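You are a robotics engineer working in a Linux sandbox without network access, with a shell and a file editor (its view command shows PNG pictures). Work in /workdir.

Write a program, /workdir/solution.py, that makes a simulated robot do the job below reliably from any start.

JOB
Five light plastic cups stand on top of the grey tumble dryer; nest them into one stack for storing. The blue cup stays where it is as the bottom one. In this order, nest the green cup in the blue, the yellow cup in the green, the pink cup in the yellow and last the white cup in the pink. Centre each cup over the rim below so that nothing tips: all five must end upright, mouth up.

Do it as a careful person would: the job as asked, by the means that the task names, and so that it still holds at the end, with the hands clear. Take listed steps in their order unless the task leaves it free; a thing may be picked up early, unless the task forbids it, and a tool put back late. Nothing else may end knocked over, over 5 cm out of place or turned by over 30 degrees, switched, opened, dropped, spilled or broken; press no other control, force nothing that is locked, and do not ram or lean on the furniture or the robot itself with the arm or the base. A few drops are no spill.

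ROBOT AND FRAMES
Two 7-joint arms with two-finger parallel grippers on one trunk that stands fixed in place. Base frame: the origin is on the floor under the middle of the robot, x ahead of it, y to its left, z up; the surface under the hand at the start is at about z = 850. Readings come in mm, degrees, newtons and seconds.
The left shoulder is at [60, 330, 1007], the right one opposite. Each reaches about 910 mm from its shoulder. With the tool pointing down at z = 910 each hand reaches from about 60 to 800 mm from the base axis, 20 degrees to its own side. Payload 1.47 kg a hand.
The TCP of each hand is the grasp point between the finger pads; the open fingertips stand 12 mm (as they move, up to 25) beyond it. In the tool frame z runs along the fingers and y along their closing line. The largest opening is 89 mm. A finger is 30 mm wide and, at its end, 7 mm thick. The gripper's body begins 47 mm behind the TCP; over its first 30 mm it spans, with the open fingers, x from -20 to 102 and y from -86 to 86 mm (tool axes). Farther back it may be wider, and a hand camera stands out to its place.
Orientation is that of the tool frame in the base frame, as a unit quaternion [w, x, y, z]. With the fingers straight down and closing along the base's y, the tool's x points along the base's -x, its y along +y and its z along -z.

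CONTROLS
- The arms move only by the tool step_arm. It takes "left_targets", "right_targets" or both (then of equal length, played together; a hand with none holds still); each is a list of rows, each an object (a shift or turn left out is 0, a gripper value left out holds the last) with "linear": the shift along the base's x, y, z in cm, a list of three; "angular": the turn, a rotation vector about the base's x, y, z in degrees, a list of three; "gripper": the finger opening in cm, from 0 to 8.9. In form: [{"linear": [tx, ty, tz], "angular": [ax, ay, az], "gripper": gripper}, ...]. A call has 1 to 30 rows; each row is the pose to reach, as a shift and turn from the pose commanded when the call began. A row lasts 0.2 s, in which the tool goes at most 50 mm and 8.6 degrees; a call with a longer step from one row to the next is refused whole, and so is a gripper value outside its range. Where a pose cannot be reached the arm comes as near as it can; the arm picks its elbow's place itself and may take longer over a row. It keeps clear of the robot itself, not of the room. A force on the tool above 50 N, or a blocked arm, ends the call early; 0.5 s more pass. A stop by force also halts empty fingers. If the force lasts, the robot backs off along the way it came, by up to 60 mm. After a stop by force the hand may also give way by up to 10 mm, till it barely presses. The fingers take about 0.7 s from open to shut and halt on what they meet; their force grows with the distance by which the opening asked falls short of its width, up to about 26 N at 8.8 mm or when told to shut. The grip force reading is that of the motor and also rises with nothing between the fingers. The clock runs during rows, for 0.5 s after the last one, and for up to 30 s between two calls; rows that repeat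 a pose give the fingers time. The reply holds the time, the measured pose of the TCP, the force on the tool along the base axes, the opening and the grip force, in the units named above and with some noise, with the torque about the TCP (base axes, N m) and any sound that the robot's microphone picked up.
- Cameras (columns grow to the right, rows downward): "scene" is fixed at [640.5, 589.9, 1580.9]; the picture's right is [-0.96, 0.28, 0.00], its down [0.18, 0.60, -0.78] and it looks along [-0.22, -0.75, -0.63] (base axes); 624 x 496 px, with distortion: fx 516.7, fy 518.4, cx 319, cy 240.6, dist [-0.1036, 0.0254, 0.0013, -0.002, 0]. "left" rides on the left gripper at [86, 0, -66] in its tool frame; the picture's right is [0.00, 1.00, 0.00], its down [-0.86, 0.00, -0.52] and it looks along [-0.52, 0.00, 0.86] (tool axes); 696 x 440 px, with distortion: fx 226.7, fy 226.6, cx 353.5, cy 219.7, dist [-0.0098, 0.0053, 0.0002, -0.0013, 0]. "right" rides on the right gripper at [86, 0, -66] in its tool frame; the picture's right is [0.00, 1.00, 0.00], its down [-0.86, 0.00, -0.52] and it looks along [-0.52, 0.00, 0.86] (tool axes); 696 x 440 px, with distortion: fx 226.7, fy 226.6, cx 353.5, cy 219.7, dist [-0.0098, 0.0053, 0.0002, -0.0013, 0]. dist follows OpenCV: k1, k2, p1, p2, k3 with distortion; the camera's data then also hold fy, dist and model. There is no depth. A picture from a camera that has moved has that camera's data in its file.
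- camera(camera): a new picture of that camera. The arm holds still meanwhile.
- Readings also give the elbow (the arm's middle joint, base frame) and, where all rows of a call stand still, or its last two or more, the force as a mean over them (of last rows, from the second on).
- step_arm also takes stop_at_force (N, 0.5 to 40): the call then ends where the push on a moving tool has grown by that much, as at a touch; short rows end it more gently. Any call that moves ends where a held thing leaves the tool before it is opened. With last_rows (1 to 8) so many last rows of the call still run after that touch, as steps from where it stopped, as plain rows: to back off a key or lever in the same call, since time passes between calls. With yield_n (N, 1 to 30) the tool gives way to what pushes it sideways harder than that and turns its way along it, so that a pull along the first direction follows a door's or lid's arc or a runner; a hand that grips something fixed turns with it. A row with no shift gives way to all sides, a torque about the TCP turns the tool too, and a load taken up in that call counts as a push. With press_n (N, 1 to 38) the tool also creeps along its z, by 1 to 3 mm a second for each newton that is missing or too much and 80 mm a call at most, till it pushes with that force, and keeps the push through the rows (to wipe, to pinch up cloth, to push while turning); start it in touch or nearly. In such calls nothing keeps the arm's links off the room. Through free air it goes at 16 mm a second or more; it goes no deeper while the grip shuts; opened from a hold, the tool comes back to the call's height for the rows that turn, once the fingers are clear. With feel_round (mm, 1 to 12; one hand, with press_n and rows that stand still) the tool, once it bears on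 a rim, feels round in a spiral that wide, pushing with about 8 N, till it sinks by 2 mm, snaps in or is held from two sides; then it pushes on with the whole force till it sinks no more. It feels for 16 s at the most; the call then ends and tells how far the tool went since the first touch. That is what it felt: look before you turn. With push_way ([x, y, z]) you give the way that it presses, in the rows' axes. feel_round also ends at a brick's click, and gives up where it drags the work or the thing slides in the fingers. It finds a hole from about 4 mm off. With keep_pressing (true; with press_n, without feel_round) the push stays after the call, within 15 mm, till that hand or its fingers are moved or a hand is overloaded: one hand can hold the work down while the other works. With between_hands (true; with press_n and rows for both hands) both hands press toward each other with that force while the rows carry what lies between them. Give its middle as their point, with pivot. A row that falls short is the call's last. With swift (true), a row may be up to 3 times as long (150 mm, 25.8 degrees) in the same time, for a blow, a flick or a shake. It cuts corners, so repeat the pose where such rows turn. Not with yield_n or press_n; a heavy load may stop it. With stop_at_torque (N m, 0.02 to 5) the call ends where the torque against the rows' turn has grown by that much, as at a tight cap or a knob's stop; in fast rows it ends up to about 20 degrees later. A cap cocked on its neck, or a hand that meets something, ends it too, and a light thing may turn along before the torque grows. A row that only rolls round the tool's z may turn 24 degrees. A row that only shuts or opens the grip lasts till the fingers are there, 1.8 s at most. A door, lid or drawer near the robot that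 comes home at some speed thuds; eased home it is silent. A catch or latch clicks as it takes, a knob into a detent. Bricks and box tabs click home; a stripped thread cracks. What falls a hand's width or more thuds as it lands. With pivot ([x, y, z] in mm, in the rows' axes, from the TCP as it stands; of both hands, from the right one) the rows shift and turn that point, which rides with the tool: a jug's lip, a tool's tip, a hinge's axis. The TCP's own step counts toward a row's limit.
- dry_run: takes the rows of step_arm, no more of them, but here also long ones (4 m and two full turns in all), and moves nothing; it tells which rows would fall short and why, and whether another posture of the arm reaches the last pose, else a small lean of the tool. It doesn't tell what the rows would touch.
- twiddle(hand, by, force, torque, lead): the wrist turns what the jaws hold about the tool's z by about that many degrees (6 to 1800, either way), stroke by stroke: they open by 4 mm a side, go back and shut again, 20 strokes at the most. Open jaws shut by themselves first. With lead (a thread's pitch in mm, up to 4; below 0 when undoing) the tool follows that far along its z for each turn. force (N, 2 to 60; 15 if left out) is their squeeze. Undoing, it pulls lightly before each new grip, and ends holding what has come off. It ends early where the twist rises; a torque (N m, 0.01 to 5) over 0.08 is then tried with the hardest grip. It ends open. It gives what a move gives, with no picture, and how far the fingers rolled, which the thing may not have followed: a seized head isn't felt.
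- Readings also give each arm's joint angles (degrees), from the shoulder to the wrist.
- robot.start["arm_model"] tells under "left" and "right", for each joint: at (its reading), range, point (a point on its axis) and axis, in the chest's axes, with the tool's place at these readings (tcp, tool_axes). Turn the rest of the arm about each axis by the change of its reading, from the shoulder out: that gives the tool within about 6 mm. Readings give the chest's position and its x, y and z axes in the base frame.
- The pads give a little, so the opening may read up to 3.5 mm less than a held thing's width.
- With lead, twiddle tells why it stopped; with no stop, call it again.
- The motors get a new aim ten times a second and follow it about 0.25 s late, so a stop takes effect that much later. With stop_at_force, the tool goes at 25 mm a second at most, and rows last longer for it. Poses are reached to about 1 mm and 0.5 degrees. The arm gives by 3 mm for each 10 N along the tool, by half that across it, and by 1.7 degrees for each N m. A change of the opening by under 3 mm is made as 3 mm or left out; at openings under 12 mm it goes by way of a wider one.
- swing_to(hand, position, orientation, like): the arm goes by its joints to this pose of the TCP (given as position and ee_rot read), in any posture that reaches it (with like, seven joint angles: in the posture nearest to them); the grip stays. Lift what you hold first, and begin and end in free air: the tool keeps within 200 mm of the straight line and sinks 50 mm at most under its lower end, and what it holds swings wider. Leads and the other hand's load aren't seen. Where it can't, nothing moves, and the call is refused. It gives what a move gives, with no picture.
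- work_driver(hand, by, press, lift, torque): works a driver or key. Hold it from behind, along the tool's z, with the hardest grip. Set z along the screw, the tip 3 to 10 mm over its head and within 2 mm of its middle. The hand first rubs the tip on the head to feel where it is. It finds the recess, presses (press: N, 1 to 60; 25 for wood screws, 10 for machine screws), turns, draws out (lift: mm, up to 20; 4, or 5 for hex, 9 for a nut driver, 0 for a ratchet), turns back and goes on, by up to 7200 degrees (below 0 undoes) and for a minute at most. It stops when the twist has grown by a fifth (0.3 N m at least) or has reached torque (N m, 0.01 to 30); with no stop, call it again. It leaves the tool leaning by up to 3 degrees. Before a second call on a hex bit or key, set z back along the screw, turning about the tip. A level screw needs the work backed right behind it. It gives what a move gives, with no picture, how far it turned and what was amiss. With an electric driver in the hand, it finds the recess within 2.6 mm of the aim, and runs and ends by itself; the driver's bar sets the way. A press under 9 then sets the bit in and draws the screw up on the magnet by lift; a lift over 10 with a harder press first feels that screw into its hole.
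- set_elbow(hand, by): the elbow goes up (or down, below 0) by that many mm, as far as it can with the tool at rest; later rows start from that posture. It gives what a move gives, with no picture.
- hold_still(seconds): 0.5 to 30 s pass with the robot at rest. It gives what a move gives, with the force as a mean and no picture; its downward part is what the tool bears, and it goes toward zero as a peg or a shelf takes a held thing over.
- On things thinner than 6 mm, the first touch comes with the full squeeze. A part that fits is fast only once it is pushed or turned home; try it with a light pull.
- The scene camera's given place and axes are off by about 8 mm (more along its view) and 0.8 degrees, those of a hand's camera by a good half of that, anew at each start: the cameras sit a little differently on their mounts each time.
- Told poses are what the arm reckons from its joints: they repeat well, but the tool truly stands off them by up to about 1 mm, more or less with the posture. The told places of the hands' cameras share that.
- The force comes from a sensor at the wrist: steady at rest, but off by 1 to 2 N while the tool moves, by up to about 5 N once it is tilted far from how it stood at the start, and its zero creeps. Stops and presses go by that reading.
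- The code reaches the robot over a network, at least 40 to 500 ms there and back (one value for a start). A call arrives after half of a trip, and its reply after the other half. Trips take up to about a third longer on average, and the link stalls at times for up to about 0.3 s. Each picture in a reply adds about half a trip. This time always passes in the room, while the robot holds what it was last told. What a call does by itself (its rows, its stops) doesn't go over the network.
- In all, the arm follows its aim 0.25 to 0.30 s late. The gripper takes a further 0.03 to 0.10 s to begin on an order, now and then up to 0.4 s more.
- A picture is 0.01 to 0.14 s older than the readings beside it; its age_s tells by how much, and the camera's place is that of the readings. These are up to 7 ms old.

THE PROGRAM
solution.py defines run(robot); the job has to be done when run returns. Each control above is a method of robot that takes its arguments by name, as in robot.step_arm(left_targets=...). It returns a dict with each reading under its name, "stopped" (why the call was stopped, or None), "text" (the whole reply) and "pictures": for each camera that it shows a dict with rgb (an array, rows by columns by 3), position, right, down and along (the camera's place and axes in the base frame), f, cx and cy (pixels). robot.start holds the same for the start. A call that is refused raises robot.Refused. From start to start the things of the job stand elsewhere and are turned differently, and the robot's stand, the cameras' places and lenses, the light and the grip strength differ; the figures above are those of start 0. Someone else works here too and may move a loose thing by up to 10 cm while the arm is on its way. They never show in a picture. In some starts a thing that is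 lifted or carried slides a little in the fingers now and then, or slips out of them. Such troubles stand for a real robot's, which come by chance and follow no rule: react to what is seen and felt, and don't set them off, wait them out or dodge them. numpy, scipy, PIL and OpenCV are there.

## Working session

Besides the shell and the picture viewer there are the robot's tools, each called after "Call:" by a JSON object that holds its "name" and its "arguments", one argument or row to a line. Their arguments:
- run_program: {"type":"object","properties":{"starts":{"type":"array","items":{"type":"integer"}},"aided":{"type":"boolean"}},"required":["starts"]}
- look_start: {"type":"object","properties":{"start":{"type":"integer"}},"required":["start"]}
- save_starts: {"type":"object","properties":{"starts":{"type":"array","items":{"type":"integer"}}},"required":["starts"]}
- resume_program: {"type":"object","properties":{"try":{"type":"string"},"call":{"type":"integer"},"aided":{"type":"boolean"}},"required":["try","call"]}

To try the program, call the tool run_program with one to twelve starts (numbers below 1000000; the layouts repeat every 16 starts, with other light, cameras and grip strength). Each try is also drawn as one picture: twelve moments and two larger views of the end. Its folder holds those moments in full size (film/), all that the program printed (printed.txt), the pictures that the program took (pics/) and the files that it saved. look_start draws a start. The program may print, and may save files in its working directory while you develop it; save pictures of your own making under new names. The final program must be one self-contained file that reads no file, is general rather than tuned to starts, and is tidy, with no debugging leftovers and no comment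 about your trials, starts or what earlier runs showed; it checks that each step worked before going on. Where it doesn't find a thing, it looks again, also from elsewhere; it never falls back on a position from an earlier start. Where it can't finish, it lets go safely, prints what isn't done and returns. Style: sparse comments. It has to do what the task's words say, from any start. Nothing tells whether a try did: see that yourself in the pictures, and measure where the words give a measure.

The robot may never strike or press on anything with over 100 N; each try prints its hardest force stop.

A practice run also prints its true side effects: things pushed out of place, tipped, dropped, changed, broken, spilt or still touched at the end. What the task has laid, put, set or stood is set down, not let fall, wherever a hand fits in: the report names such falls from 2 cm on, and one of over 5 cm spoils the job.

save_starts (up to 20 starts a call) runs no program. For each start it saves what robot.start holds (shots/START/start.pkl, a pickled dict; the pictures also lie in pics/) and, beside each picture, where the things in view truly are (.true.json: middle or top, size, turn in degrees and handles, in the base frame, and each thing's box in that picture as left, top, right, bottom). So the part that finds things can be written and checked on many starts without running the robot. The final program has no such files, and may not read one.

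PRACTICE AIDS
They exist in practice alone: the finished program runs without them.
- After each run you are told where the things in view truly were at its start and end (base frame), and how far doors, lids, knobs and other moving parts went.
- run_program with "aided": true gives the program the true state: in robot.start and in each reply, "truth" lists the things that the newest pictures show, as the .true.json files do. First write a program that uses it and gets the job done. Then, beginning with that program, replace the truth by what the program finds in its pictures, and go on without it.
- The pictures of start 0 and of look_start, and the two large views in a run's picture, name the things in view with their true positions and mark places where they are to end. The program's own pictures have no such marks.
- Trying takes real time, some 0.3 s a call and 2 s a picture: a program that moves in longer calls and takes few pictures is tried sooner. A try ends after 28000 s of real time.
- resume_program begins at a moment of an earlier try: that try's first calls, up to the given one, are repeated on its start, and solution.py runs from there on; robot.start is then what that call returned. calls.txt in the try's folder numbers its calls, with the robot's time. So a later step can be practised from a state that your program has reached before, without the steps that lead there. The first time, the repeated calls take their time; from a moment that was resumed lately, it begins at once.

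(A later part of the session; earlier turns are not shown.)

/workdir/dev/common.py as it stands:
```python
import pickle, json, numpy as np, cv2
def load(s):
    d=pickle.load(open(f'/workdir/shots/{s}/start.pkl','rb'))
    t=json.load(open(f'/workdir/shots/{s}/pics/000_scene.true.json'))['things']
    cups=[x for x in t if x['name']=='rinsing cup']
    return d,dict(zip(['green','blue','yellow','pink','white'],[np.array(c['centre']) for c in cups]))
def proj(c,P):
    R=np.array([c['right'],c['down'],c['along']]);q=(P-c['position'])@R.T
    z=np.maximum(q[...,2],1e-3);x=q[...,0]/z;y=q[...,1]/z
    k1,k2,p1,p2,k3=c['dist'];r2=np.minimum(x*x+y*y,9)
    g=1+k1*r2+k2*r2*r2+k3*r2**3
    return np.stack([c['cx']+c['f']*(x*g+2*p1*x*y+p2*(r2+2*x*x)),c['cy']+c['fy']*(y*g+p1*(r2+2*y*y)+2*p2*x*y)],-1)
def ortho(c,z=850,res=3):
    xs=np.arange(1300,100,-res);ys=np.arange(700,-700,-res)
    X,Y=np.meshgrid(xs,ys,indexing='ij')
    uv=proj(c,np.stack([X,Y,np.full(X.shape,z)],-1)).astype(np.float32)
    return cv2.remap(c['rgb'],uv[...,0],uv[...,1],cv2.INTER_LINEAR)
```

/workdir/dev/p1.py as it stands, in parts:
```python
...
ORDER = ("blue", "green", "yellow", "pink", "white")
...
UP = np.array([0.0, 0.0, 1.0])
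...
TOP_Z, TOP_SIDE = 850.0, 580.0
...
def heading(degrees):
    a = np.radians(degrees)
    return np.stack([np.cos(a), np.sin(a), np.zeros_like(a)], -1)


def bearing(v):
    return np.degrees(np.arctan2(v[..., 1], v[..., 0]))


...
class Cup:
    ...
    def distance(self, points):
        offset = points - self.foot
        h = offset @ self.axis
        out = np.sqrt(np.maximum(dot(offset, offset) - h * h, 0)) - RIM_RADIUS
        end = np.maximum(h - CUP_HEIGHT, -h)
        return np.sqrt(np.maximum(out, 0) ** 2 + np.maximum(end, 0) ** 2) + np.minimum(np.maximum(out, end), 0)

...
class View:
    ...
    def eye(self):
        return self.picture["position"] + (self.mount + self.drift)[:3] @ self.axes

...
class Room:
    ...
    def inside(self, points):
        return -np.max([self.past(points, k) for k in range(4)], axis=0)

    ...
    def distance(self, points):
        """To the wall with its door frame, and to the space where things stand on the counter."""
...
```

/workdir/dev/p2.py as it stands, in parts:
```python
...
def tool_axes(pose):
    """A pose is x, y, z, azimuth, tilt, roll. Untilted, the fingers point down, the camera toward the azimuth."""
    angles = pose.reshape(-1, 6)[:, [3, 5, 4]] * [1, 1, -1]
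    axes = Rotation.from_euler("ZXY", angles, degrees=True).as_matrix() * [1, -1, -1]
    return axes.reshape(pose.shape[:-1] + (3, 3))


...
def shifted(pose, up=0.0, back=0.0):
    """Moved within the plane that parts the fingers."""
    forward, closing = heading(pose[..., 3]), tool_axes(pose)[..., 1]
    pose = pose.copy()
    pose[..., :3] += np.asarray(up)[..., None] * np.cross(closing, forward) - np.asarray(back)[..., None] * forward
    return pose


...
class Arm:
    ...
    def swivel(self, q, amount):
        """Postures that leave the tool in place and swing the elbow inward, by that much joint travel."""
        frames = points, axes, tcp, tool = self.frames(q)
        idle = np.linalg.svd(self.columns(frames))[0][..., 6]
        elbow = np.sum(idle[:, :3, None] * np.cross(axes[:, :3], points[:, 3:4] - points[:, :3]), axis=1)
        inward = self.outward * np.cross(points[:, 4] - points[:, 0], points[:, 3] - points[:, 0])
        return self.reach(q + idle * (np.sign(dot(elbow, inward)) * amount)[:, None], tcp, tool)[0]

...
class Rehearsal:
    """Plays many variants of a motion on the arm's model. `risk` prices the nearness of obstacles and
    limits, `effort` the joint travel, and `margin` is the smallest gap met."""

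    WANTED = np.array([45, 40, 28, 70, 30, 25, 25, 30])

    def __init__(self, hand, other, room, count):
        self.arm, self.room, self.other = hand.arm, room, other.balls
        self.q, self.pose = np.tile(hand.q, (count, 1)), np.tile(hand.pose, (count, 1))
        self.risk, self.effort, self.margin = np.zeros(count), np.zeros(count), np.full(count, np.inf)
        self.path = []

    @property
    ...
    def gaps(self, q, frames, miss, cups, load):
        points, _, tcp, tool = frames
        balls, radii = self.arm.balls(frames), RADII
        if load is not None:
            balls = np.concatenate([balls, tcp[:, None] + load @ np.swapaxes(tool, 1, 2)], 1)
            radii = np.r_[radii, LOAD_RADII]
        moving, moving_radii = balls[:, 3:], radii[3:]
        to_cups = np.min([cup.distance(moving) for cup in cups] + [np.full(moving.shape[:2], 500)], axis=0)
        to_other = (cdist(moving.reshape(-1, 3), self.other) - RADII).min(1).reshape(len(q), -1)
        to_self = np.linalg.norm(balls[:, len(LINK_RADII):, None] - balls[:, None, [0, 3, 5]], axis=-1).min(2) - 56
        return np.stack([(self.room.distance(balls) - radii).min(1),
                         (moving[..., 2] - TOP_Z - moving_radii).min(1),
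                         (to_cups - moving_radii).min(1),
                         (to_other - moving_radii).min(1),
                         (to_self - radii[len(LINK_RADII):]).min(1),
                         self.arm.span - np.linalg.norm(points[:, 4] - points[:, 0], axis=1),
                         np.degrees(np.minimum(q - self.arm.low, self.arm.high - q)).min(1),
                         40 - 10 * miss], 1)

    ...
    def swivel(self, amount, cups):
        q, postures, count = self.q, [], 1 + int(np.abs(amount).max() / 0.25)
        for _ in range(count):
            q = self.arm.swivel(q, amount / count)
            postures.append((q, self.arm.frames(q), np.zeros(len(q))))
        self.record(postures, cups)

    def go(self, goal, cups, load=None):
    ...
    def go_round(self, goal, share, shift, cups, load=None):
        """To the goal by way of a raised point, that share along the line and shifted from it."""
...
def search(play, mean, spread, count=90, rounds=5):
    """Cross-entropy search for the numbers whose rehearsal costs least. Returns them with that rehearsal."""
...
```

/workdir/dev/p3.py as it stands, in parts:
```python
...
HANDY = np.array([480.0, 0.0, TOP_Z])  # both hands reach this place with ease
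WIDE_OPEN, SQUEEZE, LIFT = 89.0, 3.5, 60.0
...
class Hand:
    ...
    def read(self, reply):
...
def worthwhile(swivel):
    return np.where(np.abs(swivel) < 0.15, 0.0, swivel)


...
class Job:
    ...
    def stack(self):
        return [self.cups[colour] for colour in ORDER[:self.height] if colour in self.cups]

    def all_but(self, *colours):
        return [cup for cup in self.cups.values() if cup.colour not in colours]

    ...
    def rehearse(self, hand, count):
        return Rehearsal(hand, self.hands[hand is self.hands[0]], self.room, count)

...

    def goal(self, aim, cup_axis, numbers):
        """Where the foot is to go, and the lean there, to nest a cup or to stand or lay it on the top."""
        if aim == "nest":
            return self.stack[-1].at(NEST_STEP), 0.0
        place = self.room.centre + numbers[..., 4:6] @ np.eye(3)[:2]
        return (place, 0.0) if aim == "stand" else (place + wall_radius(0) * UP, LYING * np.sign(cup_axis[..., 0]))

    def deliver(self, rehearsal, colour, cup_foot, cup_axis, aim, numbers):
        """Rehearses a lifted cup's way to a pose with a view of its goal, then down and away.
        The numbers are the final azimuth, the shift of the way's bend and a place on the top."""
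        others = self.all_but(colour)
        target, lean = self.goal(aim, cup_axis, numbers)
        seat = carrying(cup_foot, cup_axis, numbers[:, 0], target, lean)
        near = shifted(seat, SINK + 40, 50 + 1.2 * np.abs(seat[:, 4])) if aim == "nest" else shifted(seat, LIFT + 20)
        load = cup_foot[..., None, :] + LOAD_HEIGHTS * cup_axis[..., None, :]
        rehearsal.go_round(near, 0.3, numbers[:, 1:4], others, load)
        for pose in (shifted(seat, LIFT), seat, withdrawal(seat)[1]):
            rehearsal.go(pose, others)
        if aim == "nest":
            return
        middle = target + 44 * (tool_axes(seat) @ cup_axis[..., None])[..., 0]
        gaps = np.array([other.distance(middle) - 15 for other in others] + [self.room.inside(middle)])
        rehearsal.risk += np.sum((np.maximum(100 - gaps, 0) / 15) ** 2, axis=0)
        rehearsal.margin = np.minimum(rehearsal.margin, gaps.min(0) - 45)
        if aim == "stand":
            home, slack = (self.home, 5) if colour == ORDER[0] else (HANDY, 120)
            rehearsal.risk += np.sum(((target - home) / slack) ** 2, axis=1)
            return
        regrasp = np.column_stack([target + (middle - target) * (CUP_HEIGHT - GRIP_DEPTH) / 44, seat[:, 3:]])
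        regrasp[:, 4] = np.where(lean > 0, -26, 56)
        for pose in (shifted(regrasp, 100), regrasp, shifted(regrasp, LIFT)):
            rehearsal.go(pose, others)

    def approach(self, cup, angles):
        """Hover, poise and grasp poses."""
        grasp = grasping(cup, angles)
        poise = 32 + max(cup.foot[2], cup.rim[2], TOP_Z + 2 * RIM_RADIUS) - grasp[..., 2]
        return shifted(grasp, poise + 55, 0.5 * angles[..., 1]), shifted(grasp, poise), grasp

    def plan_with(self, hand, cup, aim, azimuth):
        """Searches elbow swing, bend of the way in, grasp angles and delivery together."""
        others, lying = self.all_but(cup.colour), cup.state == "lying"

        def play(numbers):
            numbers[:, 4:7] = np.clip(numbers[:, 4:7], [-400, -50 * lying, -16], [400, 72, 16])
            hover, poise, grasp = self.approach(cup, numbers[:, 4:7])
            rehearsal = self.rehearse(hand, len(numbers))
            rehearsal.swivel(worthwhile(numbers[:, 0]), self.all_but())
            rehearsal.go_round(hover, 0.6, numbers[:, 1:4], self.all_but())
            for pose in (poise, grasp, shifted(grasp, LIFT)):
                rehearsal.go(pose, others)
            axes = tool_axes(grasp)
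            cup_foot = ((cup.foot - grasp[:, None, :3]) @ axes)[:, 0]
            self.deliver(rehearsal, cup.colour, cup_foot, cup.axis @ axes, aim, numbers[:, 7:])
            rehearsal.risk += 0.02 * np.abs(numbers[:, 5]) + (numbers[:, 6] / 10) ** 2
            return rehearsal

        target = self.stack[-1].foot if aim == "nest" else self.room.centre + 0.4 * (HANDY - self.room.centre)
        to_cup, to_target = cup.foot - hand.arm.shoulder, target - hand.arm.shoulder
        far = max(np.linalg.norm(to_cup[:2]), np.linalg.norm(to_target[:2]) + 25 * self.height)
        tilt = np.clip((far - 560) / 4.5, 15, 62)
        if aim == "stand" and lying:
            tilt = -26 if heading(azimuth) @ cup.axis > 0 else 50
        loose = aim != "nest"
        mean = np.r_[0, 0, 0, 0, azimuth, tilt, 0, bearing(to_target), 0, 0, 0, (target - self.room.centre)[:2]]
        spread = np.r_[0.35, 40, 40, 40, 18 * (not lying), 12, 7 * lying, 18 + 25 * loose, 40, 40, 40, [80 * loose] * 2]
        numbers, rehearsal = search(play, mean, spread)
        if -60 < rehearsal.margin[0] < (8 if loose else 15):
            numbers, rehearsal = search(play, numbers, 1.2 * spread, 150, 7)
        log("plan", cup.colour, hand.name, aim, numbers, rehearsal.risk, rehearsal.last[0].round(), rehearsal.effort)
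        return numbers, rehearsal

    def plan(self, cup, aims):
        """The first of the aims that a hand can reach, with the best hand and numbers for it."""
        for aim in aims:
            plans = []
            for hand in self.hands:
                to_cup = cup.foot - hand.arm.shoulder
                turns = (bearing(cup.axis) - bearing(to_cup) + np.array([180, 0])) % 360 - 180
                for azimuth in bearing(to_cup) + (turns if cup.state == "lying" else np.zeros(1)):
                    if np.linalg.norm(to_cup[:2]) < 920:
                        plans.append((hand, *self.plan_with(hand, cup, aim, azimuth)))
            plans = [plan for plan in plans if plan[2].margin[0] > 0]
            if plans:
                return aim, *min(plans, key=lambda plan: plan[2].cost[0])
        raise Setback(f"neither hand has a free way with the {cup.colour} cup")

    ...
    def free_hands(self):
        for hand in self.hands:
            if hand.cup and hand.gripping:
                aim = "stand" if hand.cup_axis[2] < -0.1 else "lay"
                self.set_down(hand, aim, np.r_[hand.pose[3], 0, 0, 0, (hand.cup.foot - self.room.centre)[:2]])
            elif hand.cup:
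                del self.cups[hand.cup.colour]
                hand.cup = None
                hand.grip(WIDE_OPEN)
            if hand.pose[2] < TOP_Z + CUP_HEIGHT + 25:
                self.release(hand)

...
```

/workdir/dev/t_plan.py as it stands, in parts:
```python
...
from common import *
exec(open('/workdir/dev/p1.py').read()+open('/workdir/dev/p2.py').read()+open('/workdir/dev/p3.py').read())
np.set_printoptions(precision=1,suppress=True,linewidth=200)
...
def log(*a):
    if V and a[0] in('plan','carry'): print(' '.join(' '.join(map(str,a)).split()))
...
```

```bash
cd /workdir && python3 - <<'E'
s=open('dev/p2.py').read()
s=s.replace('''        return np.stack([(self.room.distance(balls) - radii).min(1),
                         (moving[..., 2] - TOP_Z - moving_radii).min(1),
                         (to_cups - moving_radii).min(1),
''','''        leeway = np.where(moving_radii < 18, 2.0, 1.0)  # the fingers may pass nearer than the bulky parts
        return np.stack([(self.room.distance(balls) - radii).min(1),
                         ((moving[..., 2] - TOP_Z - moving_radii) * leeway).min(1),
                         ((to_cups - moving_radii) * leeway).min(1),
''')
s=s.replace("WANTED = np.array([45, 40, 28, 70, 30, 25, 25, 30])","WANTED = np.array([45, 30, 32, 70, 30, 25, 25, 30])")
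open('dev/p2.py','w').write(s)
s=open('dev/p3.py').read()
i=s.index("    def plan_with(");j=s.index("    def plan(self")
s=s[:i]+'''    def plan_with(self, hand, cup, aim, azimuth):
        """Searches elbow swing, bend of the way in and grasp angles, then the delivery along with them."""
        others, lying, loose = self.all_but(cup.colour), cup.state == "lying", aim != "nest"
        tilts = (-45, 65) if lying else (30, 65) if cup.lean > 90 else (0, 72)
        if lying and aim == "stand":
            tilts = (-45, -14) if heading(azimuth) @ cup.axis > 0 else (38, 65)

        def play(numbers, whole=True):
            numbers[:, 5:7] = np.clip(numbers[:, 5:7], [tilts[0], -18], [tilts[1], 18])
            hover, poise, grasp = self.approach(cup, numbers[:, 4:7])
            rehearsal = self.rehearse(hand, len(numbers))
            rehearsal.swivel(worthwhile(numbers[:, 0]), self.all_but())
            rehearsal.go_round(hover, 0.6, numbers[:, 1:4], self.all_but())
            for pose in (poise, grasp, shifted(grasp, LIFT)):
                rehearsal.go(pose, others)
            rehearsal.risk += 0.02 * np.abs(numbers[:, 5]) + (numbers[:, 6] / 10) ** 2
            if whole:
                axes = tool_axes(grasp)
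                cup_foot = ((cup.foot - grasp[:, None, :3]) @ axes)[:, 0]
                self.deliver(rehearsal, cup.colour, cup_foot, cup.axis @ axes, aim, numbers[:, 7:])
            return rehearsal

        target = self.free_place(cup.colour, hand) if loose else self.stack[-1].foot
        to_cup, to_target = cup.foot - hand.arm.shoulder, target - hand.arm.shoulder
        far = max(np.linalg.norm(to_cup[:2]), np.linalg.norm(to_target[:2]) + 25 * self.height)
        tilt = np.clip(np.clip((far - 560) / 4.5, 15, 62), *tilts)
        numbers = np.r_[0, 0, 0, 0, azimuth, tilt, 0, bearing(to_target), 0, 0, 0, target[:2]]
        picking = np.r_[0.45, 40, 40, 40, 18 * (not lying), 12, 7 * lying, np.zeros(6)]
        delivering = np.r_[np.zeros(7), 20 + 15 * loose, 40, 40, 40, [35 * loose] * 2]
        numbers, rehearsal = search(lambda trials: play(trials, False), numbers, picking, 80, 6)
        if rehearsal.margin[0] > -5:
            numbers, rehearsal = search(play, numbers, (0.2 if loose else 0.6) * picking + delivering, 90, 6)
            if rehearsal.margin[0] < 15:
                numbers, rehearsal = search(play, numbers, 0.6 * picking + delivering, 150, 8)
        log("plan", cup.colour, hand.name, aim, numbers, rehearsal.risk, rehearsal.last[0].round(), rehearsal.effort)
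        return numbers, rehearsal

'''+s[j:]
s=s.replace("        place = self.room.centre + numbers[..., 4:6] @ np.eye(3)[:2]\n","        place = TOP_Z * UP + numbers[..., 4:6] @ np.eye(3)[:2]\n")
s=s.replace("(hand.cup.foot - self.room.centre)[:2]])","self.free_place(hand.cup.colour, hand)[:2]])")
s=s.replace('''    def goal(self''','''    def crowding(self, colour, places):
        """How much the room falls short that a cup needs there to be set down and taken up again."""
        gaps = [other.distance(places + 40 * UP) - 15 for other in self.all_but(colour)] + [self.room.inside(places)]
        return np.maximum(100 - np.array(gaps), 0)

    def free_place(self, colour, hand):
        if colour == ORDER[0]:
            return self.home
        places = self.room.places(15)
        reach = np.linalg.norm((places - hand.arm.shoulder)[:, :2], axis=1)
        return places[np.argmin(np.sum(self.crowding(colour, places) ** 2, axis=0) + (reach - 480) ** 2 / 9
                                + np.sum((places - HANDY) ** 2, axis=1) / 36)]

    def goal(self''')
s=s.replace('''        gaps = np.array([other.distance(middle) - 15 for other in others] + [self.room.inside(middle)])
        rehearsal.risk += np.sum((np.maximum(100 - gaps, 0) / 15) ** 2, axis=0)
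        rehearsal.margin = np.minimum(rehearsal.margin, gaps.min(0) - 45)
''','''        crowding = self.crowding(colour, middle * [1, 1, 0] + TOP_Z * UP)
        rehearsal.risk += np.sum((crowding / 12) ** 2, axis=0)
        rehearsal.margin = np.minimum(rehearsal.margin, 60 - crowding.max(0))
''')
open('dev/p3.py','w').write(s)
E
export OMP_NUM_THREADS=1 OPENBLAS_NUM_THREADS=1; python3 dev/t_plan.py v case 5; (python3 dev/t_plan.py lie $(seq 100 115) > /tmp/a.txt 2>&1 &  python3 dev/t_plan.py lie $(seq 116 131) > /tmp/b.txt 2>&1; wait); cat /tmp/a.txt /tmp/b.txt
```

```text
plan pink right stand [ -0. 7.2 -32.7 -46.5 -8. -14.3 9. 42.7 0. 0. 0. 419.7 2.1] [372253.] [ -42. 125. 164. 360. 278. -1. 35. -2087.] [3.4]
plan pink right stand [ 0.5 -78.6 56.3 -47.5 172. 38.3 -11.5 42.7 0. 0. 0. 419.7 2.1] [732082.6] [ -223. 26. 122. 360. 175. -3. 3. -3057.] [9.1]
plan pink right lay [ 1.6 -28.3 57. 0.8 -8. 32.6 -15. 80.5 -137.9 4.5 48.1 395.9 -152.5] [32.9] [ 24. 1. 20. 160. 237. 23. 31. 34.] [12.]
plan pink right lay [ -0.1 -52.5 -8.2 -55.3 172. -19.8 -7.2 42.7 0. 0. 0. 419.7 2.1] [23331.3] [ -68. 17. 82. 360. 171. -3. -0. -490.] [7.2]
carry lay [ 94.3 -209.1 -3.4 79.9 405.3 -140.4] [3.] [ 35. 24. 31. 144. 246. 60. 38. 34.]
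plan pink left stand [ -0.3 2. 21.2 -42.9 93.3 -15.5 0. -0.5 -13. 35.1 -17.3 432.4 23.6] [0.7] [296. 35. 58. 66. 248. 67. 24. 39.] [9.3]
plan pink left stand [ -0.1 5.2 1.8 3. -86.7 38.3 -0.9 -127.7 -47.6 -4.2 87.9 426.3 33.6] [1.1] [261. 30. 62. 75. 305. 127. 48. 34.] [6.4]
plan pink right stand [ 0.2 -7.1 10.2 -56. 93.3 -14. -0.2 73.2 -1.7 -4.8 -4.5 426.9 17.7] [0.5] [ 58. 35. 36. 154. 235. 112. 28. 38.] [5.9]
plan pink right stand [ -1.3 -2.3 -2.1 -5.4 -86.7 38.5 -0.1 141.1 -12.2 18.3 30.8 414.1 -9.4] [1.2] [ 49. 32. 42. 70. 233. 100. 26. 39.] [10.6]
carry stand [ 69.7 1.9 -4. 0.4 432.1 26. ] [0.2] [108. 41. 32. 200. 252. 196. 28. 38.]
plan pink left nest [ -0.1 -0.4 -5. -33.9 -66.9 18.7 0. -57.5 2. -3.8 -0.7 550. -71. ] [0.4] [288. 88. 35. 141. 305. 45. 46. 39.] [4.5]
plan pink right nest [ -0. -2.6 -3.7 -22.8 42.9 13.3 0. 24.7 1.2 -2.5 1.4 550. -71. ] [0.3] [ 53. 89. 32. 165. 294. 73. 47. 40.] [4.]
carry nest [ 24.7 1.2 -2.5 1.4 550. -71. ] [0.] [ 62. 89. 32. 176. 294. 73. 53. 40.]
5 pink [ 866. -348.] -8 lay/r t33 r-15 m1 risk33 stand/r t-14 r-0 m28 risk0 nest/r t13 r0 m32 risk0 19
100 white [ 512. -102.] 351 stand/r t-33 r16 m1 risk75 nest/l t17 r0 m31 risk0 10
101 yellow [446. -55.] 106 stand/r t-14 r0 m26 risk1 nest/l t14 r0 m32 risk0 10
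102 yellow [ 634. -191.] 247 stand/r t-15 r0 m34 risk1 nest/l t23 r0 m31 risk0 10
103 pink [666. 174.] 158 stand/l t-15 r-1 m34 risk0 nest/l t13 r0 m32 risk0 13
104 pink [819.  10.] 135 stand/l t39 r-1 m30 risk1 nest/r t18 r0 m28 risk0 9
105 yellow [553. -31.] 220 stand/l t-14 r3 m30 risk0 nest/r t13 r0 m30 risk0 10
106 pink [946. -65.] 347 SETBACK neither hand has a free way with the pink cup 3
107 green [684.  -3.] 177 SETBACK neither hand has a free way with the green cup 5
108 green [601. 139.] 86 stand/l t38 r-0 m32 risk2 nest/r t12 r0 m31 risk0 8
109 pink [792.   4.] 216 SETBACK neither hand has a free way with the pink cup 5
110 pink [725. -51.] 86 lay/r t25 r-0 m2 risk24 stand/r t-14 r0 m35 risk1 nest/l t19 r0 m25 risk0 25
111 yellow [429. -47.] 276 stand/r t39 r0 m31 risk1 nest/r t17 r0 m28 risk0 13
112 green [691.  25.] 28 stand/l t-14 r-18 m0 risk40 nest/r t12 r0 m31 risk0 11
113 yellow [ 616. -170.] 16 lay/r t2 r-1 m30 risk0 stand/r t-15 r-1 m33 risk3 nest/l t24 r0 m35 risk0 26
114 green [686. 293.] 201 stand/l t42 r-1 m23 risk2 nest/r t12 r0 m31 risk0 9
115 pink [779. -25.] 78 stand/l t-27 r-18 m4 risk30 nest/l t18 r0 m28 risk0 14
116 green [714.  40.] 183 stand/r t38 r-10 m6 risk30 nest/r t12 r0 m31 risk0 17
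117 green [741.  33.] 185 stand/r t38 r-0 m26 risk4 nest/r t12 r0 m31 risk0 11
118 yellow [629. -65.] 191 stand/r t-30 r2 m25 risk2 nest/l t23 r0 m29 risk0 11
119 yellow [502.  26.] 272 stand/r t63 r-9 m13 risk12 nest/l t13 r0 m31 risk0 17
120 yellow [393.  83.] 208 stand/l t-14 r-0 m35 risk0 nest/r t14 r0 m32 risk0 9
121 yellow [541. -52.] 214 stand/r t38 r-2 m29 risk1 nest/l t19 r0 m27 risk0 10
122 white [ 668. -159.] 296 stand/r t-14 r2 m28 risk1 nest/l t41 r0 m25 risk1 12
123 green [802.  52.] 63 lay/r t41 r-6 m15 risk7 stand/l t39 r-0 m31 risk1 nest/l t19 r0 m25 risk0 25
124 white [ 646. -152.] 236 stand/r t38 r1 m30 risk1 nest/l t26 r0 m33 risk1 13
125 yellow [ 592. -166.] 36 lay/r t13 r-1 m30 risk0 stand/r t39 r-0 m32 risk2 nest/r t29 r0 m29 risk1 31
126 yellow [ 538. -191.] 191 stand/r t40 r1 m24 risk2 nest/l t14 r0 m29 risk0 12
127 pink [790.  37.] 114 stand/l t40 r1 m31 risk1 nest/r t22 r0 m26 risk0 11
128 pink [ 672. -149.] 29 lay/r t25 r-1 m25 risk4 stand/r t-16 r0 m27 risk2 nest/r t16 r0 m33 risk0 29
129 pink [856. 112.] 279 SETBACK neither hand has a free way with the pink cup 6
130 pink [654.  13.] 271 stand/r t38 r7 m12 risk10 nest/l t12 r0 m31 risk0 11
131 yellow [493.  16.] 29 stand/l t-14 r-10 m18 risk7 nest/r t16 r0 m33 risk0 13
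```

```bash
cd /workdir && wc -l dev/*.py && cat dev/build.sh && cat dev/p1.py
```

```text
   17 dev/common.py
   64 dev/dbg.py
   17 dev/mkrooms.py
   35 dev/ov.py
  464 dev/p1.py
  198 dev/p2.py
  583 dev/p3.py
   34 dev/probe_head.py
   21 dev/t_held.py
   85 dev/t_plan.py
   20 dev/t_prof.py
   30 dev/t_start.py
 1568 total
#!/bin/bash
cd /workdir
if [ "$1" = final ]; then
  cat dev/p1.py dev/p2.py dev/p3.py | grep -v -E '^\s*(log|report)\(|# dbg$' > solution.py
else
  cat dev/p1.py dev/p2.py dev/p3.py dev/dbg.py > solution.py
fi
python3 -m py_compile solution.py && rm -rf __pycache__ && wc -l solution.py
"""Nest five plastic cups on the dryer top: green, yellow, pink and white into the blue one."""
from contextlib import suppress

import cv2
import numpy as np
from scipy.spatial.distance import cdist
from scipy.spatial.transform import Rotation

ORDER = ("blue", "green", "yellow", "pink", "white")
HUE = {"blue": -74.0, "green": 142.0, "yellow": 88.0, "pink": 12.0}
HANDS = ("left", "right")
UP = np.array([0.0, 0.0, 1.0])

# Lengths are in mm.
TOP_Z, TOP_SIDE = 850.0, 580.0
CUP_HEIGHT, RIM_RADIUS, TAPER, FILLET = 88.0, 36.35, 0.072, 5.0
NEST_STEP, GRIP_DEPTH = 52.5, 14.0
OVAL = 1.0
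# How far a cup in each state is expected to stray between two looks: sideways, in height, in degrees.
FREEDOM = {"standing": (50, 0.05, 0.02), "lying": (50, 0.3, 30), "nested": (50, 0.2, 0.1),
           "held": (2, 2, 0.7), "unsure": (8, 8, 6)}
BLOOM = 0.2  # pixels by which a cup looks larger than it is


def unit(v):
    return v / np.maximum(np.linalg.norm(v, axis=-1, keepdims=True), 1e-9)


def dot(a, b):
    return np.einsum("...i,...i->...", a, b)


def turn(rotvec):
    rotvec = np.asarray(rotvec, float)
    return Rotation.from_rotvec(rotvec.reshape(-1, 3)).as_matrix().reshape(rotvec.shape + (3,))


def turn_between(first, second):
    step = second @ np.swapaxes(first, -1, -2)
    return Rotation.from_matrix(step.reshape(-1, 3, 3)).as_rotvec().reshape(step.shape[:-1])


def heading(degrees):
    a = np.radians(degrees)
    return np.stack([np.cos(a), np.sin(a), np.zeros_like(a)], -1)


def bearing(v):
    return np.degrees(np.arctan2(v[..., 1], v[..., 0]))


def wall_radius(height):
    return RIM_RADIUS - TAPER * (CUP_HEIGHT - height)


# ---------------------------------------------------------------- seeing

class Cup:
    def __init__(self, colour, foot, axis=UP, state="standing"):
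        self.colour = colour
        self.foot = np.array(foot, float)
        self.axis = np.array(axis, float)
        self.state = state

    def copy(self):
        return Cup(self.colour, self.foot, self.axis, self.state)

    def at(self, height):
        return self.foot + height * self.axis

    @property
    def rim(self):
        return self.at(CUP_HEIGHT)

    @property
    def waist(self):
        return self.at(CUP_HEIGHT - GRIP_DEPTH)

    @property
    def lean(self):
        return np.degrees(np.arccos(np.clip(self.axis[2], -1, 1)))

    def distance(self, points):
        offset = points - self.foot
        h = offset @ self.axis
        out = np.sqrt(np.maximum(dot(offset, offset) - h * h, 0)) - RIM_RADIUS
        end = np.maximum(h - CUP_HEIGHT, -h)
        return np.sqrt(np.maximum(out, 0) ** 2 + np.maximum(end, 0) ** 2) + np.minimum(np.maximum(out, end), 0)

    def hides(self, points, eye):
        start, ray = points - self.foot, eye - points
        h, rise = start @ self.axis, ray @ self.axis
        rise = np.where(np.abs(rise) < 1e-6, 1e-6, rise)
        ends = np.sort([-h / rise, (CUP_HEIGHT + 1 - h) / rise], axis=0)
        side, drift = start - h[..., None] * self.axis, ray - rise[..., None] * self.axis
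        t = np.clip(-dot(side, drift) / (dot(drift, drift) + 1e-9), np.maximum(ends[0], 0), np.minimum(ends[1], 1))
        gap = np.linalg.norm(side + t[..., None] * drift, axis=-1) - wall_radius(h + t * rise)
        return (ends[1] > 0) & (ends[0] < 1) & (gap < 2.5)


class View:
    """One picture. `mount` is the camera's lasting pose error, `drift` that of this picture alone."""

    def __init__(self, name, picture, mount, balls, radii):
        self.name, self.picture, self.mount = name, picture, mount
        self.balls, self.radii = balls, radii
        self.drift = np.zeros(6)
        self.axes = Rotation.from_matrix([picture["right"], picture["down"], picture["along"]]).as_matrix()
        self.lab = cv2.cvtColor(np.asarray(picture["rgb"], np.float32) / 255, cv2.COLOR_RGB2Lab)
        self.lab = cv2.GaussianBlur(self.lab, (0, 0), 0.6)

    @property
    def eye(self):
        return self.picture["position"] + (self.mount + self.drift)[:3] @ self.axes

    def project(self, points):
        p = self.picture
        q = (points - self.eye) @ (turn((self.mount + self.drift)[3:] @ self.axes) @ self.axes.T)
        depth = np.maximum(q[..., 2], 1.0)
        x, y = np.clip(q[..., 0] / depth, -2, 2), np.clip(q[..., 1] / depth, -2, 2)
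        k1, k2, p1, p2, k3 = p.get("dist", np.zeros(5))
        r2 = x * x + y * y
        gain = 1 + r2 * (k1 + r2 * (k2 + r2 * k3))
        u = p["cx"] + p["f"] * (x * gain + 2 * p1 * x * y + p2 * (r2 + 2 * x * x))
        v = p["cy"] + p.get("fy", p["f"]) * (y * gain + p1 * (r2 + 2 * y * y) + 2 * p2 * x * y)
        rows, columns = self.lab.shape[:2]
        return u, v, (q[..., 2] > 20) & (u > 2) & (u < columns - 3) & (v > 2) & (v < rows - 3)

    def colours(self, points):
        u, v, inside = self.project(points)
        flat = np.zeros((-(-u.size // 1024) * 1024, 2), np.float32)
        flat[:u.size, 0], flat[:u.size, 1] = u.ravel(), v.ravel()
        lab = cv2.remap(self.lab, flat.reshape(-1, 1024, 2), None, cv2.INTER_LINEAR)
        return lab.reshape(-1, 3)[:u.size].reshape(u.shape + (3,)), inside

    def pixel_size(self, points):
        offset = points - self.eye
        return np.maximum(offset @ self.axes[2], 20) / self.picture["f"]

    def sees(self, points, cups=()):
        eye = self.eye
        reach = np.linalg.norm(points - eye, axis=-1, keepdims=True)
        balls = self.balls - eye
        along = unit(points - eye) @ balls.T
        covered = (dot(balls, balls) - along ** 2 < self.radii ** 2) & (along > 0) & (along < reach)
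        seen = self.project(points)[2] & ~covered.any(-1)
        for cup in cups:
            seen &= ~cup.hides(points, eye)
        return seen


def likeness(lab, colour):
    """Rises from any background into a cup of that colour."""
    if colour == "white":
        return lab[..., 0] - 1.5 * np.hypot(lab[..., 1], lab[..., 2])
    c, s = heading(HUE[colour])[:2]
    return lab[..., 1] * c + lab[..., 2] * s - 0.7 * np.abs(lab[..., 2] * c - lab[..., 1] * s)


def has_colour(lab, colour):
    chroma = np.hypot(lab[..., 1], lab[..., 2])
    if colour == "white":
        return (chroma < 13) & (lab[..., 0] > 18)
    c, s = heading(HUE[colour])[:2]
    return (chroma > (24 if colour == "yellow" else 11)) & (lab[..., 1] * c + lab[..., 2] * s > 0.93 * chroma)


def outline(foot, axis, eye, n):
    """Points of the silhouettes of cups: points, outward normals, which ones count, and their part
    (0 rim, 1 side, 2 foot)."""
    foot, axis = foot[..., None, :], axis[..., None, :]
    eye_height = dot(eye - foot, axis)
    toward = eye - foot - eye_height[..., None] * axis + 1e-6
    far = np.linalg.norm(toward, axis=-1)
    first = unit(toward)
    second = np.cross(axis, first)
    graze = (RIM_RADIUS + (eye_height - CUP_HEIGHT) * TAPER) / far
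    ring = (np.arange(4 * n) + 0.5) * np.pi / (2 * n)
    heights = np.linspace(FILLET + 3, CUP_HEIGHT - 4, n)

    def radial(angle):
        return np.cos(angle)[..., None] * first + np.sin(angle)[..., None] * second

    def facing(point, tangent, outward):
        normal = unit(np.cross(tangent, point - eye))
        return normal * np.sign(dot(normal, outward))[..., None]

    out = radial(ring)
    rim = foot + CUP_HEIGHT * axis + RIM_RADIUS * out
    rim_normal = facing(rim, np.cross(axis, out), out + axis)
    rim_on = (np.cos(ring) > graze) != (eye_height > CUP_HEIGHT)

    out = radial(np.arccos(np.clip(graze, -1, 1)) * np.repeat([1, -1], n))
    heights = np.tile(heights, 2)[:, None]
    side = foot + heights * axis + wall_radius(heights) * out
    side_normal = unit(out - TAPER * axis)
    side_on = np.broadcast_to(np.abs(graze) < 0.95, side.shape[:-1])

    out = radial(ring[::2] + np.pi / (4 * n))
    core = foot + FILLET * axis + (wall_radius(FILLET) - FILLET) * out
    foot_normal = facing(core, np.cross(axis, out), out - axis)
    foot_on = (dot(foot_normal, axis) < -2 * TAPER) & (dot(foot_normal, out) > 0)

    return (np.concatenate([rim, side, core + FILLET * foot_normal], -2),
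            np.concatenate([rim_normal, side_normal, foot_normal], -2),
            np.concatenate([rim_on, side_on, foot_on], -1),
            np.repeat([0, 1, 2], [4 * n, 2 * n, 2 * n]))


def edges(view, cup, cups, window):
    """For the visible outline points: point, normal, pixel size, offset of the edge (px), its weight."""
    points, normals, on, part = outline(cup.foot, cup.axis, view.eye, 16)
    on = on & view.sees(points, [other for other in cups if other.colour != cup.colour])
    points, normals, part = points[on], normals[on], part[on]
    if len(points) < 8:
        return None
    size = view.pixel_size(points)
    steps = np.arange(-window - 1.5, window + 1.51, 0.5)
    lab, inside = view.colours(points[:, None] + (size[:, None] * steps)[..., None] * normals[:, None])
    level = likeness(lab, cup.colour)
    fall = level[:, :-4] - level[:, 4:]
    if cup.colour == "white":
        fall = np.where(part[:, None] == 0, fall, np.maximum(fall, -0.6 * fall))
    fall = fall * (has_colour(lab[:, :-4], cup.colour) & inside[:, :-4] & inside[:, 4:])
    steps = steps[2:-2]
    rank = np.sqrt(np.maximum(fall, 0)) * np.exp(-0.35 * (steps / window) ** 2)
    peak = (fall[:, 1:-1] >= fall[:, :-2]) & (fall[:, 1:-1] >= fall[:, 2:])
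    best = 1 + np.argmax(rank[:, 1:-1] * peak, axis=1)
    before, top, after = (fall[np.arange(len(best)), best + k] for k in (-1, 0, 1))
    offset = steps[best] - BLOOM + 0.5 * np.clip(0.5 * (after - before) / np.maximum(2 * top - before - after, 1e-3), -0.5, 0.5)
    weight = np.clip((top - 2.5) / 6, 0, 1) * peak.any(axis=1)
    return points, normals, size, offset, weight, part


def support(view, cup, cups):
    """How many outline points are in sight, and how many of them lie on an edge."""
    found = edges(view, cup, cups, 3)
    if found is None:
        return 0, 0.0
    _, _, size, offset, weight, _ = found
    return len(offset), float(np.sum(weight * (np.abs(offset) < 1.0 + 0.5 / size)))


def agreement(views, cup, cups):
    """Share of the visible outline that the pictures bear out; None if too little is in sight."""
    counts = np.array([support(view, cup, cups) for view in views])
    if counts[:, 0].sum() < 25:
        return None
    return counts[:, 1].sum() / counts[:, 0].sum()


def fit(views, cups, others=(), windows=(5, 3, 2, 2), calibrate=False):
    """Moves the cups, and if asked the camera mounts, until the outlines lie on the pictures' edges."""
    mounts = {view.name: view.mount for view in views} if calibrate else {}
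    slot = {name: 6 * (len(cups) + len(views) + i) for i, name in enumerate(mounts)}
    total = 6 * (len(cups) + len(views) + len(mounts))
    before = [cup.copy() for cup in cups]
    for window in windows:
        found = [(i, j, edges(view, cup, list(cups) + list(others), window))
                 for i, cup in enumerate(cups) for j, view in enumerate(views)]
        blocks, misses, weights = [np.zeros((0, total))], [[]], [[]]
        for i, j, edge in found:
            if edge is None:
                continue
            points, normals, size, offset, weight, part = edge
            view, block = views[j], np.zeros((len(points), total))
            block[:, 6 * i:6 * i + 6] = np.hstack([normals, np.cross(points - cups[i].waist, normals)])
            camera = -np.hstack([normals @ view.axes.T, np.cross(points - view.eye, normals) @ view.axes.T])
            block[:, 6 * (len(cups) + j):][:, :6] = camera
            if calibrate:
                block[:, slot[view.name]:][:, :6] = camera
            blocks.append(block / size[:, None])
            misses.append(offset)
            weights.append(weight * np.where(part == 2, 0.5, 1.0) / (1 + (np.where(part == 0, OVAL, 0.5) / size) ** 2))
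        rows, misses, weights = np.vstack(blocks), np.concatenate(misses), np.concatenate(weights)

        spread, pull = np.ones(total), np.zeros(total)
        for i, (cup, old) in enumerate(zip(cups, before)):
            across, up, tilt = FREEDOM[cup.state]
            spread[6 * i:6 * i + 6] = np.r_[across, across, up, np.radians([tilt] * 3)]
            pull[6 * i:6 * i + 6] = np.r_[old.waist - cup.waist, np.cross(cup.axis, old.axis)]
        for j, view in enumerate(views):
            k = 6 * (len(cups) + j)
            loose = 0.4 if calibrate else 1.0
            spread[k:k + 6], pull[k:k + 6] = loose * np.repeat([0.7, 0.0015], 3), -view.drift
        for name, k in slot.items():
            spread[k:k + 6] = np.repeat([8, 0.014] if name == "scene" else [4, 0.007], 3)
            pull[k:k + 6] = -mounts[name]

        step, scale = np.zeros(total), 0.25 * window + 0.1
        for attempt in range(5):
            trust = weights / (1 + ((misses - rows @ step) / (scale if attempt else 3 * scale)) ** 2) / (1.5 * scale) ** 2
            information = rows.T @ (rows * trust[:, None]) + np.diag(spread ** -2)
            step = np.linalg.solve(information, rows.T @ (trust * misses) + pull / spread ** 2)

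        for i, cup in enumerate(cups):
            waist = cup.waist + step[6 * i:6 * i + 3]
            cup.axis = turn(step[6 * i + 3:6 * i + 6]) @ cup.axis
            if cup.state == "lying":
                cup.axis = unit(unit(cup.axis * [1, 1, 0]) + TAPER * UP)
            cup.foot = cup.foot + waist - cup.waist
        for j, view in enumerate(views):
            view.drift += step[6 * (len(cups) + j):][:6]
        for name, k in slot.items():
            mounts[name] += step[k:k + 6]


def rate(view, colour, feet, axes, cups, margin):
    """For many guessed poses: outline points in sight, and the evidence for an edge along them."""
    points, normals, on, _ = outline(feet, axes, view.eye, 4)
    gap = np.maximum(margin, 1.5 * view.pixel_size(points))[..., None] * normals
    inner, outer = view.colours(points - gap)[0], view.colours(points + gap)[0]
    fall = likeness(inner, colour) - likeness(outer, colour)
    if colour == "white":
        fall = np.maximum(fall, -0.3 * fall)
    on = on & view.sees(points, cups)
    return on.sum(-1), np.sum(on * has_colour(inner, colour) * np.clip(fall / 16, 0, 1), -1)


def guesses(views, colour, places, cups=(), fallen=False, margin=4.0, count=3):
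    """The likeliest poses of a cup at rest over the given places: standing, or else on its side or mouth."""
    for cup in cups:
        if cup.state != "held":
            places = places[cup.distance(places + 40 * UP) > 20]
    likely = np.zeros(len(places), bool)
    for view in views:
        for shift in np.vstack([np.zeros(3), 22 * heading(np.arange(0, 360, 90))]):
            lab, inside = view.colours(places + shift + (35 if fallen else 60) * UP)
            likely |= inside & has_colour(lab, colour)
    places = places[likely]
    if fallen:
        ways = np.vstack([unit(heading(np.arange(0, 360, 20)) + TAPER * UP), -UP])
        rests = np.where(ways[:, 2:] > 0, wall_radius(44), 44) * UP - 44 * ways
    else:
        ways, rests = UP[None], np.zeros((1, 3))
    feet, axes = (places[:, None] + rests).reshape(-1, 3), np.tile(ways, (len(places), 1))
    score = np.zeros(len(feet))
    for k in range(0, len(feet), 3000):
        part = slice(k, k + 3000)
        seen, evidence = np.sum([rate(view, colour, feet[part], axes[part], cups, margin) for view in views], axis=0)
        score[part] = evidence / (seen + 6)
    found = []
    while len(found) < count and len(score) and score.max() > 0.1:
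        k = np.argmax(score)
        found.append(Cup(colour, feet[k], axes[k], "lying" if abs(axes[k, 2]) < 0.5 else "standing"))
        score[np.linalg.norm(feet - feet[k], axis=1) < (35 if fallen else 20)] = 0
    return found


def best_of(views, candidates, others):
    """Fits each candidate, a list of cups, and returns the one that the pictures bear out best, with that share."""
    best, best_share = None, 0.0
    drifts = [view.drift.copy() for view in views]
    for group in candidates:
        fit(views, group, others, (8, 5, 3, 2))
        seen, borne = np.sum([support(view, cup, group + others) for view in views for cup in group], axis=0)
        for view, drift in zip(views, drifts):
            view.drift = drift.copy()
        if borne / (seen + 12) > best_share:
            best, best_share = group, borne / (seen + 12)
    return best, best_share


def grid(low, high, pitch):
    x, y = np.meshgrid(np.arange(low[0], high[0], pitch), np.arange(low[1], high[1], pitch), indexing="ij")
    return np.stack([x, y, np.full(x.shape, TOP_Z)], -1)


class Room:
    """The dryer top as a rectangle, with the wall and the counter that stand along two of its sides."""

    def __init__(self, views, cups):
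        pitch = 5.0
        centre = np.mean([cup.foot for cup in cups], axis=0)
        places = grid(centre - 700, centre + 700, pitch)
        near = np.min([np.linalg.norm(places - cup.foot, axis=-1) for cup in cups], axis=0) < 85
        votes, counts = np.zeros((2,) + places.shape[:2])
        looks = np.zeros(places.shape[:2] + (2,))
        for view in views:
            lab, seen = view.colours(places)[0], view.sees(places, cups)
            if np.sum(seen & near) < 100:
                continue
            light = lab[..., 0] / np.percentile(lab[seen & near][:, 0], 65)
            chroma = np.linalg.norm((lab - np.median(lab[seen & near], axis=0))[..., 1:], axis=-1)
            votes += seen * np.where((chroma < 6) & (light > 0.55) & (light < 1.25), 1, -1)
            looks += seen[..., None] * np.stack([light, chroma], -1)
            counts += seen
        grey = (votes / np.maximum(counts, 1)).astype(np.float32)
        looks /= np.maximum(counts, 1)[..., None]

        middle, best = (np.array(grey.shape) - 1) / 2, -np.inf
        boxes = [(2 * round((TOP_SIDE / 2 + extra) / pitch) + 1,) * 2 for extra in (-60, 0, 40)]
        for angle in np.arange(0, 90, 1.5):
            turned = cv2.warpAffine(grey, cv2.getRotationMatrix2D(tuple(middle[::-1]), -angle, 1), grey.shape[::-1])
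            core, top, around = (cv2.boxFilter(turned, -1, box, normalize=False, borderType=cv2.BORDER_CONSTANT)
                                 for box in boxes)
            score = 2 * top - 0.7 * core - around
            if score.max() > best:
                best, self.angle = score.max(), angle
                cell = np.array(np.unravel_index(np.argmax(score), score.shape)) - middle
                self.centre = places.mean((0, 1)) + pitch * cell @ self.ways[:2]
        self.half = np.full(4, TOP_SIDE / 2)
        self.sharpen(views, cups)

        def beyond(k):
            strip = self.side(k, np.linspace(40, 130, 8)[:, None]) - places[0, 0]
            i, j = np.round(strip[..., :2] / pitch).astype(int).clip(0, min(grey.shape) - 1).reshape(-1, 2).T
            known = counts[i, j] > 0
            return np.median(looks[i, j][known], axis=0) if known.any() else np.array([1.0, 15.0])

        # The wall is the palest neighbour and the wooden counter, beside it, the most coloured.
        light, chroma = np.array([beyond(k) for k in range(4)]).T
        open_side = np.array([100.0 * (self.past(np.zeros(3), k) > 0) for k in range(4)])
        self.wall = int(np.argmax(20 * light - chroma - open_side))
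        self.counter = max((self.wall + 1) % 4, (self.wall + 3) % 4, key=lambda k: chroma[k] - open_side[k])

    @property
    def ways(self):
        return heading(self.angle + 90.0 * np.arange(4))

    def side(self, k, outside):
        along = np.linspace(-0.45, 0.45, 40)[:, None] * TOP_SIDE * self.ways[(k + 1) % 4]
        return self.centre + along + (self.half[k] + np.asarray(outside))[..., None] * self.ways[k]

    def sharpen(self, views, cups):
        for window in (36, 18, 12):
            steps, rows, misses = np.arange(-window - 3, window + 3.1), [], []
            for k in range(4):
                for view in views:
                    points = self.side(k, steps[:, None])
                    lab = view.colours(points)[0]
                    change = np.linalg.norm((lab[6:] - lab[:-6]) * [1, 2, 2], axis=-1)
                    first = np.argmax(change > 0.5 * change.max(0), axis=0)
                    good = view.sees(points[[0, -1]], cups).all(0) & (change.max(0) > 8) & (first > 0)
                    lever = np.cross(points[0] - self.centre, self.ways[k])[:, 2:] / 300
                    rows.append(np.hstack([np.tile(np.eye(4)[k], (len(lever), 1)), lever])[good])
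                    misses.append(steps[first + 6][good])
            rows, misses, step = np.vstack(rows), np.concatenate(misses), np.zeros(5)
            for _ in range(6):
                trust = 1 / (1 + ((misses - rows @ step) / (window / 3)) ** 2)
                step = np.linalg.solve(rows.T @ (rows * trust[:, None]) + np.eye(5), rows.T @ (trust * misses))
            self.half += step[:4]
            self.angle += np.degrees(step[4] / 300)

    def past(self, points, k):
        """How far points lie beyond side k of the top."""
        return (points - self.centre) @ self.ways[k % 4] - self.half[k % 4]

    def inside(self, points):
        return -np.max([self.past(points, k) for k in range(4)], axis=0)

    def places(self, pitch):
        places = grid(self.centre - 450, self.centre + 450, pitch).reshape(-1, 3)
        return places[self.inside(places) > 0]

    def distance(self, points):
        """To the wall with its door frame, and to the space where things stand on the counter."""
        def corner(a, b):
            return np.sqrt(np.maximum(a, 0) ** 2 + np.maximum(b, 0) ** 2) + np.minimum(np.maximum(a, b), 0)

        wall = corner(-self.past(points, self.wall), self.past(points, self.counter + 2) - 100)
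        things = corner(65 - self.past(points, self.counter), self.past(points, self.wall + 2) + 40)
        return np.minimum(wall, things)
```

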